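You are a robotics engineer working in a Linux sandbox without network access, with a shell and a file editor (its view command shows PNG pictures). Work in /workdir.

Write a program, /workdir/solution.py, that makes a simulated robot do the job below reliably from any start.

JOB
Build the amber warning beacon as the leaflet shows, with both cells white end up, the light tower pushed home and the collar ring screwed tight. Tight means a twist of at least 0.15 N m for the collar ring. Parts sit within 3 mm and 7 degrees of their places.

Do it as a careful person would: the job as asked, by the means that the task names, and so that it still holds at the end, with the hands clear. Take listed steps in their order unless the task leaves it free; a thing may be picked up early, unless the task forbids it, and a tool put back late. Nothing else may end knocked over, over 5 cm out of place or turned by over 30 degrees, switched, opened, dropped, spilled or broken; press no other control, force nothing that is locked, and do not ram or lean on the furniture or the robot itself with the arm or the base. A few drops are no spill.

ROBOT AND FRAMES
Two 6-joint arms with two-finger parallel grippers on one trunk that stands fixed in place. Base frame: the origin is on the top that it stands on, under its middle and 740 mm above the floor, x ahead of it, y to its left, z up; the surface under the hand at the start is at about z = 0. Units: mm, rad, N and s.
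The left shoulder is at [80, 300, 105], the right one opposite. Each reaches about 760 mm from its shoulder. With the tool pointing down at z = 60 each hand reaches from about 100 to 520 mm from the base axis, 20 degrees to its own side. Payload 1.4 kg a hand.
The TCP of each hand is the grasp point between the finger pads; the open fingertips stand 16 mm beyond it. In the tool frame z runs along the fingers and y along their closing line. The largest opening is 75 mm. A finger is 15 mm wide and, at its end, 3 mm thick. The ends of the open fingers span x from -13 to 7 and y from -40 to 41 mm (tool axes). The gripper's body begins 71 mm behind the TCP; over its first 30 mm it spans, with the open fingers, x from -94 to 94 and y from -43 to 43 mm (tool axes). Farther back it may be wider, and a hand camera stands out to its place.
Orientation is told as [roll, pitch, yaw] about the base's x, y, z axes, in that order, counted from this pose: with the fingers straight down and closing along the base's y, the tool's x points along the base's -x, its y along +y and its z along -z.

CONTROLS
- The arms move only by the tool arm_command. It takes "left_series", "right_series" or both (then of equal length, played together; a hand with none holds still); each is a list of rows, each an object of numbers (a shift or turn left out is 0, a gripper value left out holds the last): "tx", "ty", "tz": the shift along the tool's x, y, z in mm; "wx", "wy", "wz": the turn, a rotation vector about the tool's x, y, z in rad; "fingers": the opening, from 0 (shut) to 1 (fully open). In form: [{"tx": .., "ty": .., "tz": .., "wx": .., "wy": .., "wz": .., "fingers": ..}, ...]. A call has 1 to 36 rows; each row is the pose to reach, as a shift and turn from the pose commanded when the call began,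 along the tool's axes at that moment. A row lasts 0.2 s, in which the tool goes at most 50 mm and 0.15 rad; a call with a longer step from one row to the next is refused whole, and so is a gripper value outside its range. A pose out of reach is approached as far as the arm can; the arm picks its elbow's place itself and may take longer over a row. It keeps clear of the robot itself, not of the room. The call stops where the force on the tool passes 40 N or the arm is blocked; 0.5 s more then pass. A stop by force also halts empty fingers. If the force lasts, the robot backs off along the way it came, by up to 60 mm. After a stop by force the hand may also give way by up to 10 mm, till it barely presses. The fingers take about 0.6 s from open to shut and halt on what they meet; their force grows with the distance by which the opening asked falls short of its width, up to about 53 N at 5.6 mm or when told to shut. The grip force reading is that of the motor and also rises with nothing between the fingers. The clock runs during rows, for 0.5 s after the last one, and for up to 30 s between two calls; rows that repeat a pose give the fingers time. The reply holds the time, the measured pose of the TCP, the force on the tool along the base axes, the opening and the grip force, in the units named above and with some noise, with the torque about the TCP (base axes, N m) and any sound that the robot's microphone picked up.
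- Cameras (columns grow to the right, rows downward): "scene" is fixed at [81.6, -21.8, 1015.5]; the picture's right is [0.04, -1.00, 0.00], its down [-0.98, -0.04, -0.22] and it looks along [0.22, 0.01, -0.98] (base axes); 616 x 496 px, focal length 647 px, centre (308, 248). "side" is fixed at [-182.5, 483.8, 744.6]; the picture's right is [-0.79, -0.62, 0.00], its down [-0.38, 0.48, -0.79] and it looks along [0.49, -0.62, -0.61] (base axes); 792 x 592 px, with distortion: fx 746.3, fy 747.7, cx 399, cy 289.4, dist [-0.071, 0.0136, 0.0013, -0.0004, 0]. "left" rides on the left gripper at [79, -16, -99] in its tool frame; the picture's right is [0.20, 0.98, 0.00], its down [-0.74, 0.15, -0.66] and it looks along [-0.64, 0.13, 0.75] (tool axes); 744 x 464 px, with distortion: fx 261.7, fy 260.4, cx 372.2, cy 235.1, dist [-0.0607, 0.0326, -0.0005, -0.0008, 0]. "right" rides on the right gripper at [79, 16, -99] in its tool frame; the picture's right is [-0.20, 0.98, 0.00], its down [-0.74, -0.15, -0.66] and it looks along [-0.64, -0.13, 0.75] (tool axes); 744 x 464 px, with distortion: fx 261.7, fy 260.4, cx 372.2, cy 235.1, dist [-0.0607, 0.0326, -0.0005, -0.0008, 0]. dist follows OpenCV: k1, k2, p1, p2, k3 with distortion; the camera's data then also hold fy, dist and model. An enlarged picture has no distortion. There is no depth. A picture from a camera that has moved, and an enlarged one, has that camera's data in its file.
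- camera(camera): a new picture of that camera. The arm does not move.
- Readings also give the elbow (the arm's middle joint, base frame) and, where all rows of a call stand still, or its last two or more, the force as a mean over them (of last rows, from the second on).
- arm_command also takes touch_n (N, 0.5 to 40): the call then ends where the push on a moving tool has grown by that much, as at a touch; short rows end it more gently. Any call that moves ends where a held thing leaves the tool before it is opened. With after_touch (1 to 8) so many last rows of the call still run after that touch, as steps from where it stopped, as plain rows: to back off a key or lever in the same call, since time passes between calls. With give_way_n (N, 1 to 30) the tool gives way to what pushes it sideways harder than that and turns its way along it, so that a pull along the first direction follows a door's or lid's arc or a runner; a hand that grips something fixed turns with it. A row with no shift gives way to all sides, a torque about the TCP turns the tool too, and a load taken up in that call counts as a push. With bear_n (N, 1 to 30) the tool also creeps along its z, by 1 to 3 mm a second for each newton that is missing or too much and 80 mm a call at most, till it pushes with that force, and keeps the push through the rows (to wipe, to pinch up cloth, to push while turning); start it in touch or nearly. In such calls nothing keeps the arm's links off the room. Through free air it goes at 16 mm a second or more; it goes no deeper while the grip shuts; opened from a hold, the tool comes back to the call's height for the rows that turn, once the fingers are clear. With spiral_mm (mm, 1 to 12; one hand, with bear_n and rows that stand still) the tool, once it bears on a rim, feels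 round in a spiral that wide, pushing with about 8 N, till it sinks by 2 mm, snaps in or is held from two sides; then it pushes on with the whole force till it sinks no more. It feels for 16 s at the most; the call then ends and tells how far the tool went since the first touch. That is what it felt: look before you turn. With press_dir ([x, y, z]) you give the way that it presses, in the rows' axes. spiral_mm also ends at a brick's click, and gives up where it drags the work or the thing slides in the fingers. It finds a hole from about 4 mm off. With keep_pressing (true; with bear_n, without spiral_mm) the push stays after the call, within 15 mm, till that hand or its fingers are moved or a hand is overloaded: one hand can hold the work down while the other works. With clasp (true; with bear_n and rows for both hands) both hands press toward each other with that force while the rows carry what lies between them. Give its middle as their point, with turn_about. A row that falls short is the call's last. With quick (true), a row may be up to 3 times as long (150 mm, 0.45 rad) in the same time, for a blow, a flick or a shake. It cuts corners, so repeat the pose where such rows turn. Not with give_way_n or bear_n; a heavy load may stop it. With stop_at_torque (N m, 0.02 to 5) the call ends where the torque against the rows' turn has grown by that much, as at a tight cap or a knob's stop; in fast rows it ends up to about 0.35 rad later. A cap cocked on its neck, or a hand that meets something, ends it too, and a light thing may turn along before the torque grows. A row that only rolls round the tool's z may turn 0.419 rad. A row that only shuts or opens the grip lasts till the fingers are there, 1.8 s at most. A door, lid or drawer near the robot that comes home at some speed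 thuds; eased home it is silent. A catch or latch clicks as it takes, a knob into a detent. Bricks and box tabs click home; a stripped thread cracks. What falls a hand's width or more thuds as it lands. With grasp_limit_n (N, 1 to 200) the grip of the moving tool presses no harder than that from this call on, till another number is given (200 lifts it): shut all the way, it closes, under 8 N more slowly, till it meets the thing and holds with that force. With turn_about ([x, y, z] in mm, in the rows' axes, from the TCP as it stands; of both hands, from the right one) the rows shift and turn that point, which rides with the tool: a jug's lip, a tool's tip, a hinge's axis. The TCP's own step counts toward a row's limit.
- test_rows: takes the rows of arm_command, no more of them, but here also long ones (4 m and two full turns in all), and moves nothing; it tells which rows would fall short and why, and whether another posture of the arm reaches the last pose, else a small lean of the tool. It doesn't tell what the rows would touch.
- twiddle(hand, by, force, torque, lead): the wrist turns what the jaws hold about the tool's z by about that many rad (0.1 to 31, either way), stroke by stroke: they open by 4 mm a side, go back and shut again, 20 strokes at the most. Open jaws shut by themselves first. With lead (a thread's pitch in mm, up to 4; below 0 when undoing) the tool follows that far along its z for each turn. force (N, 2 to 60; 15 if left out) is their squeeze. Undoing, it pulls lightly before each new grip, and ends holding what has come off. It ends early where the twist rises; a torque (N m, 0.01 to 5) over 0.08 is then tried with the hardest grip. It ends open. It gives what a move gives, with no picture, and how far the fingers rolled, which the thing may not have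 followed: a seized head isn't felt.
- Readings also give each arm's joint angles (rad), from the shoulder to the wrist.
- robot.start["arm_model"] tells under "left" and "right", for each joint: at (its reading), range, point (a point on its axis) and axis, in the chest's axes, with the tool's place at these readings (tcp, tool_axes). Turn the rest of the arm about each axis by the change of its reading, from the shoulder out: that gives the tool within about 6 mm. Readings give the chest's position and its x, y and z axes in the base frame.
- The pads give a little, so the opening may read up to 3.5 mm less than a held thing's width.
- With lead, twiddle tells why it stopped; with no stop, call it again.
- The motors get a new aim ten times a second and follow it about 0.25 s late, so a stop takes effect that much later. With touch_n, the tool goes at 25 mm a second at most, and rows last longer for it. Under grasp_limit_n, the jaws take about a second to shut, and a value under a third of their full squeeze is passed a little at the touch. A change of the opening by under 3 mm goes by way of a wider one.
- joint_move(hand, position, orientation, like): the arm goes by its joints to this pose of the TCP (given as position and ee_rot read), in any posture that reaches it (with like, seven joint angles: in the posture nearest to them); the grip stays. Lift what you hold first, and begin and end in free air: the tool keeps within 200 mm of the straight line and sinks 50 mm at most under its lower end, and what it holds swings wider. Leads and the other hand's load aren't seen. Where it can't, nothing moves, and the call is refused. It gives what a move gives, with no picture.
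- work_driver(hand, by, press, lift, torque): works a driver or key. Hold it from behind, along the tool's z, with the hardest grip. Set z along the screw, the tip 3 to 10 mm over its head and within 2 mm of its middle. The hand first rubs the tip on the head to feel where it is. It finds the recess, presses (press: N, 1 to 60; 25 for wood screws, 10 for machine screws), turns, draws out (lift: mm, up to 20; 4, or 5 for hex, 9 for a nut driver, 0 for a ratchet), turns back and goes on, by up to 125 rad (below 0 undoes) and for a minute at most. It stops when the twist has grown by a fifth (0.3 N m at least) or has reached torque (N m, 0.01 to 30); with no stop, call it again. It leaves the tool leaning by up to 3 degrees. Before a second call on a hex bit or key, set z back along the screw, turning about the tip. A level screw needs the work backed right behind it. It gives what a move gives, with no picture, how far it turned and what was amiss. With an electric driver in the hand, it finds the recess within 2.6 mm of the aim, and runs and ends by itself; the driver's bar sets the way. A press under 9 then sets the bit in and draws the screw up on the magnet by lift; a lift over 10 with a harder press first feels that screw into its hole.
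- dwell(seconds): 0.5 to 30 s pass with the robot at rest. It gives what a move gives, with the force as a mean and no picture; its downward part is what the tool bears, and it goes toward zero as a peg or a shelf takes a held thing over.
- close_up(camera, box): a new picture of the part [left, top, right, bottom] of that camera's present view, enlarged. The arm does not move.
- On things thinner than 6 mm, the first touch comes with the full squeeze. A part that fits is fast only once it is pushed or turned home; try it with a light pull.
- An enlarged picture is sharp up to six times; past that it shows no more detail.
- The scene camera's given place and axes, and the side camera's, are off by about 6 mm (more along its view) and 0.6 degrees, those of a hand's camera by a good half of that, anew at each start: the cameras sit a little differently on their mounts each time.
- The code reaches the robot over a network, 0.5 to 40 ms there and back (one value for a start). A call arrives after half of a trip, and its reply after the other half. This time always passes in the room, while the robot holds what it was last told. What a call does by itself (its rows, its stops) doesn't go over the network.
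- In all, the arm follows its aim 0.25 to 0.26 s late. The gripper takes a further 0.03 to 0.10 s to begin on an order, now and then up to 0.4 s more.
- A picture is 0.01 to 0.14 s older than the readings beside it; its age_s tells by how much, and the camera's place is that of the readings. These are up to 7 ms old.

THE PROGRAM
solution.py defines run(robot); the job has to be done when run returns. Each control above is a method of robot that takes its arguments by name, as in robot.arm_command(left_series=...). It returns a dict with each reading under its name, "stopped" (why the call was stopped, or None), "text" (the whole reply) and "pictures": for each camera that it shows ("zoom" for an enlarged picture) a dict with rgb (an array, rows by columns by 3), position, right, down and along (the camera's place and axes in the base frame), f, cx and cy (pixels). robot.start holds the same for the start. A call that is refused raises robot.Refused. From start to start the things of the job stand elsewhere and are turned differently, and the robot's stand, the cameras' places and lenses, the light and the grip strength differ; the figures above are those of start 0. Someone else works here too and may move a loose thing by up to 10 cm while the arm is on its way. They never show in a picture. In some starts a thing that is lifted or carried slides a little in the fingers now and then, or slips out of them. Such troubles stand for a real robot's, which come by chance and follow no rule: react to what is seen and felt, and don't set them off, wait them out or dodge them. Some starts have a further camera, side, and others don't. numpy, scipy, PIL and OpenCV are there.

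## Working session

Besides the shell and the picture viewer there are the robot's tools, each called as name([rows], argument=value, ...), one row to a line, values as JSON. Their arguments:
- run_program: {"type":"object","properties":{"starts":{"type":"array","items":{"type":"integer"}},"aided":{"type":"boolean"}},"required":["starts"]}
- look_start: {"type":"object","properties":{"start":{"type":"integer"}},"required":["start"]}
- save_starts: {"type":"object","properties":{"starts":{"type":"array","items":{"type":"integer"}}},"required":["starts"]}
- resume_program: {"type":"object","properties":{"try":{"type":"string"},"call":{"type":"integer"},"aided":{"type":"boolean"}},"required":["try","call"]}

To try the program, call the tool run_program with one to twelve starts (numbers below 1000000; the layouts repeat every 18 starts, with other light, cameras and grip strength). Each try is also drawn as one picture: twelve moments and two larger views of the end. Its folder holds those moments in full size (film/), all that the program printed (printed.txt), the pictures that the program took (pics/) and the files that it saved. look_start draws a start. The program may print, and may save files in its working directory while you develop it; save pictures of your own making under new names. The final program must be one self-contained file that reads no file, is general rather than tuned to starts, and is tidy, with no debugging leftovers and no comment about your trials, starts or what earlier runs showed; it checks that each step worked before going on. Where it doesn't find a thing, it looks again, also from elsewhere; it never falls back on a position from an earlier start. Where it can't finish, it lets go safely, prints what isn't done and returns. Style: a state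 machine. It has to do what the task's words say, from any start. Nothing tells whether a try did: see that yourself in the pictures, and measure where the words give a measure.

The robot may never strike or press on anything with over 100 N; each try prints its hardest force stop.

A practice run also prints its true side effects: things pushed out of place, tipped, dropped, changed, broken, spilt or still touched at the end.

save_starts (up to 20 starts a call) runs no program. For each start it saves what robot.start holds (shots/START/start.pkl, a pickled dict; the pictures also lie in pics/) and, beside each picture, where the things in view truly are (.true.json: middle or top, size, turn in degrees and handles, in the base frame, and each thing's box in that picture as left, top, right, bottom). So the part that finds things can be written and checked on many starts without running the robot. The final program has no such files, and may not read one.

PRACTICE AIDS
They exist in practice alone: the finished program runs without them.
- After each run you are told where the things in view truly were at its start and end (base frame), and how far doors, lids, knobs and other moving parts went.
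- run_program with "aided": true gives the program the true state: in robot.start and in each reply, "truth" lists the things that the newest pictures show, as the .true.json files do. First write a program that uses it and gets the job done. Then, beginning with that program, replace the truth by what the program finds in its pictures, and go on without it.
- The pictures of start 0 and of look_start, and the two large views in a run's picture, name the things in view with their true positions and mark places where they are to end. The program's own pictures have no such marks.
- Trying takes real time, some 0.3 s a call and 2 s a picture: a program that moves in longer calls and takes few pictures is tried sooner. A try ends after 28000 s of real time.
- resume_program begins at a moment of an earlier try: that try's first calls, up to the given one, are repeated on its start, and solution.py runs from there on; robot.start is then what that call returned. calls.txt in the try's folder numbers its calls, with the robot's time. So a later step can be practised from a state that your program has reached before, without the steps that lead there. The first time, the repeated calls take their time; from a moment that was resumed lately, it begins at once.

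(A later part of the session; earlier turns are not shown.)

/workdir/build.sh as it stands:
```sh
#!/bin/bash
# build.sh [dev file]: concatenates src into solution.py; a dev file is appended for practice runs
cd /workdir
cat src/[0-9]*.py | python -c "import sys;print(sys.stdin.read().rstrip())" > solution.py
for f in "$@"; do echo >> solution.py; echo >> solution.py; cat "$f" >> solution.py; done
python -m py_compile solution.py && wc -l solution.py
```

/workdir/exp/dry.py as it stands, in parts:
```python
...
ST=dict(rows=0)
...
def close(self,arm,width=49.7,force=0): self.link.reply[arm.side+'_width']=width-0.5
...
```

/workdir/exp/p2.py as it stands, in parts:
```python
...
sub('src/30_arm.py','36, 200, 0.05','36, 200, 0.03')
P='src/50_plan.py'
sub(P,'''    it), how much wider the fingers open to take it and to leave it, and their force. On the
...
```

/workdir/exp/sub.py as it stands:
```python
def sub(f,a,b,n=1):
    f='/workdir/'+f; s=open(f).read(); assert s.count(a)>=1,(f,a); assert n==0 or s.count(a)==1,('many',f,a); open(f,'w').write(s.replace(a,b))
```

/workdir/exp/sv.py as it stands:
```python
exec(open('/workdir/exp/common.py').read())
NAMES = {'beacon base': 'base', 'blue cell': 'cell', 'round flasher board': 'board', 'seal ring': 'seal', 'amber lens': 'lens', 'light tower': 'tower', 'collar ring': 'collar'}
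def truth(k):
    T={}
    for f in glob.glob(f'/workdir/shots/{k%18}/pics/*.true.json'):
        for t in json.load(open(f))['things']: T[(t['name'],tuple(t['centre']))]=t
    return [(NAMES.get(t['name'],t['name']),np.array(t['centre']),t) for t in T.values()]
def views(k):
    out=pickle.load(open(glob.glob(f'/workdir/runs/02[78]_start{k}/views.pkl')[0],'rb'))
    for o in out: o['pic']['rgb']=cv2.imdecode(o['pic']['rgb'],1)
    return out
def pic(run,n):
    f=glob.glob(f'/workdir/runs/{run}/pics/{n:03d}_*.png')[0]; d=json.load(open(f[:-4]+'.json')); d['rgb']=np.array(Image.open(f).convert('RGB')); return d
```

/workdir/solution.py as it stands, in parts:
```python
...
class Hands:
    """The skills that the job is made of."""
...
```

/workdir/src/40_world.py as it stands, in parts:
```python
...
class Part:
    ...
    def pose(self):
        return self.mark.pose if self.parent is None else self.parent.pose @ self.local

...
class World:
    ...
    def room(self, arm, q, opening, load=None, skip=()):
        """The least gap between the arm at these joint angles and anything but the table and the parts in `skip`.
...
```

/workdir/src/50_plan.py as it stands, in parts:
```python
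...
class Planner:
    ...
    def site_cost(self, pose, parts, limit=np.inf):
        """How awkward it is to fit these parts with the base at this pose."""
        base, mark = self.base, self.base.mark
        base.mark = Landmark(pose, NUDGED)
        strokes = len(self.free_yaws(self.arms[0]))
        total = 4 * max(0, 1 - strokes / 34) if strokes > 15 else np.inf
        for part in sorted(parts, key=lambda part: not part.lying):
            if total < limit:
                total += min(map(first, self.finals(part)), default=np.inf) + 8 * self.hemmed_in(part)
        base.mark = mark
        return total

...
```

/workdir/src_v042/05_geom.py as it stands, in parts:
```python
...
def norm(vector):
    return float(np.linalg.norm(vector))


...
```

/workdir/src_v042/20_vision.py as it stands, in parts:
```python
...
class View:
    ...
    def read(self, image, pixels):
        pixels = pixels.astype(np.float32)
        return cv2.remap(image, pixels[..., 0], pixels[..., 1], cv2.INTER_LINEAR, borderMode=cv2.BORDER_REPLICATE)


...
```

```bash
cd /workdir && cat src/40_world.py && cat exp/dry.py
```

```text
# ---------------------------------------------------------------- the table and what stands on it

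ROUGH = np.array([12.0, 12.0, 0.3, 0.004, 0.004, 1.5])
NUDGED = np.array([1.5, 1.5, 0.3, 0.004, 0.004, 0.04])
TRAVEL_HEIGHTS, AMPLE_ROOM, SCANT_ROOM = (50, 85, 110, 135, 170), 20.0, 9.0
FOOT_PLATE = Box((-48, -102, 0), (28, 102, 8))


class Obstacle:
    """Something to keep away from; `margin` allows for how roughly its place is known."""

    def __init__(self, solids, pose=np.eye(4), margin=0.0):
        self.shape, self.pose, self.margin, self.parent = Shape([], solids), pose, margin, None


class Part:
    """A thing of the job. It rests somewhere (`mark`), or it rides at `local` on a hand or on the base."""

    def __init__(self, kind):
        self.kind, self.shape = kind, SHAPES[kind]
        self.seat, self.fitted = None, False
        self.rest(frame(-1000 * UP), ROUGH)
        self.lost = True

    def rest(self, pose, spread):
        self.mark, self.parent, self.local, self.margin, self.lost = Landmark(pose, spread), None, None, spread[0], False

    def ride(self, parent, pose):
        self.mark, self.parent, self.local, self.margin = None, parent, inverse(parent.pose) @ pose, 0.0

    @property
    def rough(self):
        """Whether it has not been seen from close by since it was found."""
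        return self.margin >= ROUGH[0]

    @property
    def middle(self):
        return middle_of(self.shape, self.pose)

    @property
    def pose(self):
        return self.mark.pose if self.parent is None else self.parent.pose @ self.local

    @property
    def points(self):
        return apply(self.pose, self.shape.cloud)

    @property
    def lying(self):
        return tilt_of(self.pose) > 1

    @property
    def on_boss(self):
        """Whether it is the seal ring as it comes, round the boss of its holder."""
        return self.kind == "seal" and self.parent is None and self.pose[2, 3] > HOLDER_TOP + 4


class World:
    """Knows what is where, and finds clear ways for the arms."""

    def __init__(self, arms):
        self.arms, self.obstacles, self.shunned = arms, [], []
        self.parts = [Part(kind) for kind in ("base", "cell", "cell", "board", "tower", "seal", "lens", "collar", "holder")]
        self.base, self.holder = self.parts[0], self.parts[-1]
        arms[0].idle = arms[0].lookout(0, 170)
        self.parked = {arm: arm.outline(arm.idle) for arm in arms}
        self.fixtures = [Obstacle([Tube(52, 0, 45), Tube(42, 0, 110), Tube(25, 0, 600)])]
        self.fixtures += [Obstacle([PEDESTAL, FOOT_PLATE], frame(arm.foot * [1, 1, 0])) for arm in arms]

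    def part(self, kind):
        return next(part for part in self.parts if part.kind == kind)

    def figure(self, part):
        """The shape by which a part is recognised, with all that has been fitted to it."""
        riders = [other for other in self.parts if other.parent is part and other.fitted]
        edges = [Moved(edge, rider.local) for rider in riders for edge in rider.shape.edges]
        solids = [Moved(solid, rider.local) for rider in riders for solid in rider.shape.solids]
        return Shape(part.shape.edges + edges, part.shape.solids + solids, part.shape.period * (1 + (len(riders) == 1)))

    def around(self, part, place):
        """The other parts that are close to the vertical through a place."""
        return [other for other in self.parts
                if other is not part and np.linalg.norm((other.points - place)[:, :2], axis=1).min() < 85]

    def top(self, part):
        """The height of a part with all that rides on it."""
        return max(other.points[:, 2].max() for other in self.parts if carried_by(other, [part]))

    def hand(self, arm, q, opening, load=None):
        """The hand at these joint angles as spheres, with what it carries: a (shape, pose in the tool frame)."""
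        rows = hand_spheres(round(opening), arm.side)
        if load:
            cloud = apply(load[1], load[0].cloud)
            rows = np.vstack([rows, np.c_[cloud, np.zeros(len(cloud))]])
        return np.c_[apply(arm.pose_at(q), rows[:, :3]), rows[:, 3]]

    def room(self, arm, q, opening, load=None, skip=()):
        """The least gap between the arm at these joint angles and anything but the table and the parts in `skip`.
        One arm works at a time; the other waits in its idle posture."""
        hand, links = self.hand(arm, q, opening, load), arm.link_spheres(q)
        body = np.vstack([hand, links])
        gaps = [arm.own_gap(q, opening) - 12, arm.own_gap(q + arm.errors[:6], opening) - 6, lowest(links) - 15]
        skip = [*skip, arm]
        for thing in self.fixtures + self.obstacles + self.parts:
            if not carried_by(thing, skip):
                spheres = hand if thing in self.fixtures[1:] else body
                gaps.append(gap_to(spheres, thing.shape, thing.pose) - thing.margin)
        for other in self.arms:
            if other is not arm:
                gaps.append(sphere_gap(body[body[:, 3] > 0], self.parked[other]) - 25)
        return min(gaps)

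    def raised(self, arm, q, opening, load, height):
        """The posture with the hand lifted until all of it is `height` above the table."""
        low, high = np.minimum(arm.limits[:, 0] + 0.06, q), np.maximum(arm.limits[:, 1] - 0.06, q)
        for _ in range(30):
            if lowest(self.hand(arm, q, opening, load)) >= height:
                break
            higher = arm.solve(shifted(arm.chain(q)[0], 9 * UP))
            q = np.clip(q - [0, 0.025, 0, 0, 0, 0] if higher is None else higher, low, high)
        return q

    def ways(self, arm, goal, opening, load):
        """Lists of postures that lead to `goal`, each with the room that it should leave: over the top of the parts
        at first, then by ever wider detours."""
        start, chance = arm.joints, np.random.default_rng(0)
        if norm(arm.pose_at(goal)[:3, 3] - arm.pose[:3, 3]) < 60:
            yield [goal], AMPLE_ROOM
        heights = TRAVEL_HEIGHTS if load else TRAVEL_HEIGHTS[1:] + TRAVEL_HEIGHTS[:1]
        ends = [[self.raised(arm, q, opening, load, height) for q in (start, goal)] for height in heights]
        for room, (height, (a, b)) in itertools.product((AMPLE_ROOM, SCANT_ROOM), zip(heights, ends)):
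            count = int(np.abs(b - a).max() / 0.35) + 2
            yield [self.raised(arm, q, opening, load, height) for q in np.linspace(a, b, count)] + [goal], room
        ends.append([start, goal])
        for spread in np.linspace(0.1, 1.0, 400):
            a, b, height = chance.choice(ends)[0], chance.choice(ends)[1], chance.choice(TRAVEL_HEIGHTS[:2])
            detour = chance.normal(0, spread * np.array([0.3, 0.4, 0.5, 0.6, 0.5, 0.5]))
            vias = [np.clip(a + share * (b - a) + detour, *(arm.limits + [0.1, -0.1]).T)
                    for share in np.sort(chance.random(chance.integers(1, 3)))]
            if all(arm.solve(arm.chain(q)[0]) is not None and abs(q[4]) < 1.2 for q in vias):
                yield [a] + [self.raised(arm, q, opening, load, height) for q in vias] + [b, goal], SCANT_ROOM

    def route(self, arm, goal, opening):
        """Postures that lead to `goal` with room to spare."""
        start, load = arm.joints, arm.held and (arm.held.shape, arm.held.local)
        opening = max(opening, arm.opening)
        needed = [self.room(arm, q, opening, load) - 2 for q in (start, goal)]
        floor = min(AMPLE_ROOM, *(lowest(self.hand(arm, q, opening, load)) - 2 for q in (start, goal)))

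        def clear(q, room):
            gap = min(room, *(least + 2 * room * np.abs(q - end).max() for least, end in zip(needed, (start, goal))))
            return lowest(self.hand(arm, q, opening, load)) > floor and self.room(arm, q, opening, load) > gap

        for waypoints, room in self.ways(arm, goal, opening, load):
            legs = zip([start] + waypoints, waypoints)
            steps = np.vstack([np.linspace(a, b, int(np.abs(b - a).max() / 0.04) + 2)[1:] for a, b in legs])
            if all(clear(q, room) for offset in (4, 0, 2, 6, 1, 3, 5, 7) for q in steps[offset::8]):
                return waypoints
        self.shunned += [(arm, goal)] * 3
        raise Setback(f"no clear way for the {arm.side} arm")

    def travel(self, arm, goal, fingers=None):
        """Takes an arm to a pose, or to joint angles."""
        q = goal if goal.ndim == 1 else arm.joints_for(goal)
        if q is None:
            raise Setback(f"a pose is out of the {arm.side} arm's reach")
        for other in self.arms:
            if other is not arm and np.abs(other.joints - other.idle).max() > 0.1:
                self.travel(other, other.idle)
        waypoints = self.route(arm, q, fingers or 0)
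        kept = [b for a, b in zip([arm.joints] + waypoints, waypoints) if np.abs(b - a).max() > 1e-6]
        arm.sweep(kept or [q], fingers)

    def park(self):
        """Lets each arm wait as far to its own side as there is room for."""
        for arm, side in zip(self.arms[::-1], (1, -1)):
            postures = [arm.lookout(side * swing, 170) for swing in (30, 22, 15, 8)]
            idle = next((q for q in postures if self.room(arm, q, FULL_OPENING) > 15), arm.idle)
            if arm.side == "left":
                self.travel(arm, idle)
            arm.idle, self.parked[arm] = idle, arm.outline(idle)


def middle_of(shape, pose):
    """The point on the table under the middle of a thing."""
    return apply(pose, UP * (shape.cloud[:, 2].min() + shape.cloud[:, 2].max()) / 2) * [1, 1, 0]


def carried_by(thing, others):
    """Whether a thing is one of the others, or rides on one of them."""
    return thing in others or (getattr(thing, "parent", None) is not None and carried_by(thing.parent, others))


def gap_to(spheres, shape, pose):
    return float((shape.distance(apply(inverse(pose), spheres[:, :3])) - spheres[:, 3]).min())


def sphere_gap(some, others):
    return float((np.linalg.norm(some[:, None, :3] - others[:, :3], axis=-1) - some[:, None, 3] - others[:, 3]).min())


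def lowest(spheres):
    return float((spheres[:, 2] - spheres[:, 3]).min())


# planning-only dry run: python exp/dry.py layouts seeds [nudge]
exec(open('/workdir/exp/sv.py').read())
import traceback
NAMES['parts holder']='holder'
if not os.path.exists('exp/errors.pkl'):
    E=[]
    for r in sorted(glob.glob('runs/03[35]_start*')):
        f=sorted(glob.glob(r+'/state_*.pkl'),key=lambda s:int(s.split('_')[-1][:-4]))
        E.append(state(f[min(6,len(f)-1)]).world.arms[0].errors)
    pickle.dump(E,open('exp/errors.pkl','wb'))
ERR=pickle.load(open('exp/errors.pkl','rb'))
class Bot:
    Refused=ValueError
    def __init__(s,k): s.start=pickle.load(open(f'/workdir/shots/{k}/start.pkl','rb'))
def set_pose(arm,T):
    R=T[:3,:3]@TOOL_DOWN; from scipy.spatial.transform import Rotation as Ro
    arm.link.reply={**arm.link.reply,arm.side+'_position':list(T[:3,3]),arm.side+'_ee_rot':list(Ro.from_matrix(R).as_euler('xyz'))}; arm.command=arm.reading
ST=dict(rows=0)
def play(self,path,fingers=None,adapt=True,**o):
    set_pose(self,self.chain(path[-1])[0]); ST['rows']+=len(path)
    if fingers is not None: self.link.reply[self.side+'_width']=float(fingers)
Arm.play=play
Arm.find_fingers=lambda s: s.mount_fixes.append(np.zeros(6))
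Arm.straining=lambda s,q,*a: q
def look(self,arm,*parts,astray=0):
    for p in parts: p.margin=0.0
    return [p.pose for p in parts]
Hands.look=look
def close(self,arm,width=49.7,force=0): self.link.reply[arm.side+'_width']=width-0.5
Hands.close=Hands.pinch=close
Hands.press_home=lambda *a: True
def turn(self,yaws,press):
    tips=self.arm.pose[2,3]-FINGERTIP
    path=[self.arm.joints_for(self.planner.astride(y,tips,self.axis)) for y in yaws]
    if any(q is None for q in path): self.leave(); raise Setback('turn unreachable')
    self.arm.play(path); return 0.15+(0.4 if self.turned>6*np.pi else 0)
Screwing.turn=turn
def height(self):
    self.collar.local=self.collar.seat=frame(UP*max(41.5-self.turned/np.pi*1.08,35)); return self.collar.local[2,3]
Screwing.height=height
def one(k,seed,nudge):
    rng=np.random.default_rng(seed*100+k); J=Job(Bot(k)); W=J.world; ev=[]; ST['rows']=0
    if seed: W.arms[0].errors=ERR[rng.integers(len(ERR))].copy()
    V=views(k)
    def locate():
        keep=J.hands.link.reply
        for o in V:
            if o['tag'] in('scene','side'):
                J.hands.link.reply={**keep,**o['reply']}; v=View(o['pic']); J.survey.chart.enter(v); J.survey.views.append(v)
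        J.hands.link.reply=keep; set_pose(W.arms[0],W.arms[0].chain(W.arms[0].lookout(50,260))[0])
        free=list(W.parts)
        for kind,c,t in truth(k):
            p=next((p for p in free if p.kind==kind),None)
            if p is None or (kind=='holder' and norm(c[:2]-next(c2 for k2,c2,_ in truth(k) if k2=='seal')[:2])>60): continue
            free.remove(p); yaw=t['yaw']*DEG
            if kind=='holder':
                s=next(c2 for k2,c2,_ in truth(k) if k2=='seal'); p.rest(upright(s*[1,1,0],np.arctan2(*(c-s)[1::-1])),ROUGH); continue
            p.rest(posed(p.shape,POSTURES[kind][1 if kind=='cell' and t['tilt']>45 else 0],c*[1,1,0],yaw),ROUGH)
        if W.holder.lost:
            s=W.part('seal').middle; pts=np.array([(x,y,0.) for x in range(30,110,8) for y in range(-30,31,10)])
            best=max(np.arange(0,360,3)*DEG,key=lambda a:(~J.survey.chart.bare&J.survey.chart.seen)[cells_at(apply(upright(s,a),pts))].sum())
            W.holder.rest(upright(s,best),ROUGH)
        J.survey.fence()
        if nudge:
            p=W.parts[[0,1,2,3,4,6,7][rng.integers(7)]]; S=J.planner.spots(p,p.middle); S=S[np.linalg.norm(S-p.middle,axis=1)<100]
            if len(S): s=S[rng.integers(len(S))]; p.rest(J.planner.moved(p,s,rng.uniform(-3,3)),ROUGH); ev.append('nudge:'+p.kind)
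    J.survey.locate=locate; J.survey.find_holder=lambda s: None
    co=J.carry_out
    def carry_out(plan,part):
        r=co(plan,part)
        if r and (plan.spot is not None or part.kind=='tower' or plan.arm.side=='left' or isinstance(plan.grasp.family,tuple) and part.kind=='cell'):
            f=plan.grasp.family; ev.append('%s%s%s%s'%('L:'*(plan.arm.side=='left'),part.kind,f if part.kind in('tower','cell') else '','' if plan.spot is None else '>%d,%d'%tuple(plan.spot[:2,3])))
        return r
    J.carry_out=carry_out
    import io,contextlib
    buf=io.StringIO(); t0=time.process_time()
    try:
        with contextlib.redirect_stdout(buf): J.run()
    except Exception: buf.write(traceback.format_exc()[-700:])
    out=collections.Counter(buf.getvalue().strip().split('\n'))
    print(k,seed,'cpu %d'%(time.process_time()-t0),'base %d,%d,%d'%(*J.base.pose[:2,3],yaw_of(J.base.pose)/DEG),' '.join(ev).replace(', ',','),'|',*['%s x%d;'%x for x in out.items() if x[0]!='The beacon is built.'],flush=True)
    return J
if __name__=='__main__':
    for seed in eval(sys.argv[2]):
        for k in eval(sys.argv[1]): one(k,seed,len(sys.argv)>3)
```

```bash
cd /workdir && python - <<'E'
exec(open('exp/sub.py').read())
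sub('src/50_plan.py','''        """How awkward it is to fit these parts with the base at this pose."""''','''        """How awkward it is to fit these parts with the base at this pose. Near the trunk the arm has little room."""''')
sub('src/50_plan.py','''        total = 4 * max(0, 1 - strokes / 34) if strokes > 15 else np.inf
''','''        total = 4 * max(0, 1 - strokes / 34) + max(0, 260 - norm(pose[:2, 3])) / 60 if strokes > 15 else np.inf
''')
E
export OMP_NUM_THREADS=1
(timeout 560 python exp/dry.py "range(0,9)" "[1]" nudge > /tmp/d1.txt 2>&1 &) ; timeout 560 python exp/dry.py "range(9,18)" "[1]" nudge > /tmp/d2.txt 2>&1; sleep 5; cat /tmp/d1.txt /tmp/d2.txt
```

```text
0 1 cpu 50 base 220,-120,18 nudge:lens base>220,-120 tower(1,0)>355,-225 tower(0,-35) |
1 1 cpu 59 base 340,-195,-9 nudge:collar base>340,-195 L:tower(0,-35)>295,-120 tower(0,-35) |
2 1 cpu 43 base 310,-345,-40 nudge:cell base>310,-345 tower(1,-12)>340,-420 tower(0,-35) |
3 1 cpu 37 base 220,-195,3 nudge:cell base>220,-195 tower(0,-35) |
4 1 cpu 20 base 288,-390,137 nudge:lens tower(0,-6)>325,-465 tower(0,-30) | fetch: the tower is not where it was expected x1;
5 1 cpu 46 base 310,-195,-7 nudge:tower base>310,-195 tower(0,24)>370,-270 tower(0,-35) |
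6 1 cpu 46 base 310,-255,-19 nudge:collar base>310,-255 tower(0,-24) |
7 1 cpu 63 base 420,-118,-35 nudge:tower base>310,-195 nudge:board tower(0,-6)>370,-360 tower(1,35) | measure: the tower is not where it was expected x1; settle: a pose is out of the right arm's reach x1;
8 1 cpu 44 base 322,-202,-9 nudge:lens base>322,-202 | fetch: the board is not where it was expected x6; Not done: fitting the board, fitting the tower, fitting the seal, fitting the lens, fitting the collar, tightening the collar x1;
9 1 cpu 20 base 317,-138,-111 nudge:board tower(0,-35) |
10 1 cpu 41 base 205,-420,-69 nudge:collar base>205,-420 tower(0,-18) |
11 1 cpu 87 base 250,-210,55 nudge:cell base>250,-210 L:cell(0,-35) tower(0,-35) | fetch: the cell is not where it was expected x3;
12 1 cpu 45 base 175,-135,-88 nudge:base tower(1,12)>370,-345 tower(0,-24) |
13 1 cpu 43 base 190,-60,-137 nudge:base tower(0,-35) |
14 1 cpu 57 base 265,-180,0 nudge:lens base>265,-180 | fetch: the tower is not where it was expected x6; Not done: fitting the tower, fitting the seal, fitting the lens, fitting the collar, tightening the collar x1;
15 1 cpu 46 base 370,-210,-133 nudge:tower base>370,-210 tower(0,-35) |
16 1 cpu 78 base 252,-111,-102 nudge:cell L:cell(0,-18)>205,-45 L:cell(0,-35) tower(0,0)>370,-285 tower(0,-35) |
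17 1 cpu 29 base 159,-75,41 nudge:collar tower(0,-35) |
```

```bash
cd /workdir && python - <<'E'
exec(open('exp/sub.py').read())
sub('exp/dry.py','''def close(self,arm,width=49.7,force=0): self.link.reply[arm.side+'_width']=width-0.5
''','''def close(self,arm,width=49.7,force=0): self.link.reply[arm.side+'_width']=(ST.pop('w',None) or width)-0.5
pick0=Hands.pick
def pick(self,arm,part,grasp): ST['w']=grasp.width; pick0(self,arm,part,grasp)
Hands.pick=pick
''')
E
export OMP_NUM_THREADS=1
(timeout 560 python exp/dry.py "[4,8]" "[1]" nudge > /tmp/d1.txt 2>&1 &) ; timeout 560 python exp/dry.py "[11,14]" "[1]" nudge > /tmp/d2.txt 2>&1; sleep 5; cat /tmp/d1.txt /tmp/d2.txt; ./build.sh exp/dev.py; tail -5 solution.py
```

```text
4 1 cpu 15 base 288,-390,137 nudge:lens tower(0,-24) |
8 1 cpu 41 base 322,-202,-9 nudge:lens base>322,-202 board>265,-105 tower(0,-30) |
11 1 cpu 65 base 250,-210,55 nudge:cell base>250,-210 cell(0,-35) tower(0,-35) |
14 1 cpu 46 base 265,-180,0 nudge:lens base>265,-180 L:tower(0,-35)>280,-75 tower(0,-35) |
2565 solution.py
            job.hands.link.reply = {**job.saved_reply, **job.hands.link.reply}
        else: job = Job(Counting(robot))
        job.run()
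    except Exception: log(traceback.format_exc()); print(traceback.format_exc()[-600:])
    pickle.dump(DEV['rec'], open('rec.pkl', 'wb')); log('END cpu %.0f' % time.process_time())
```

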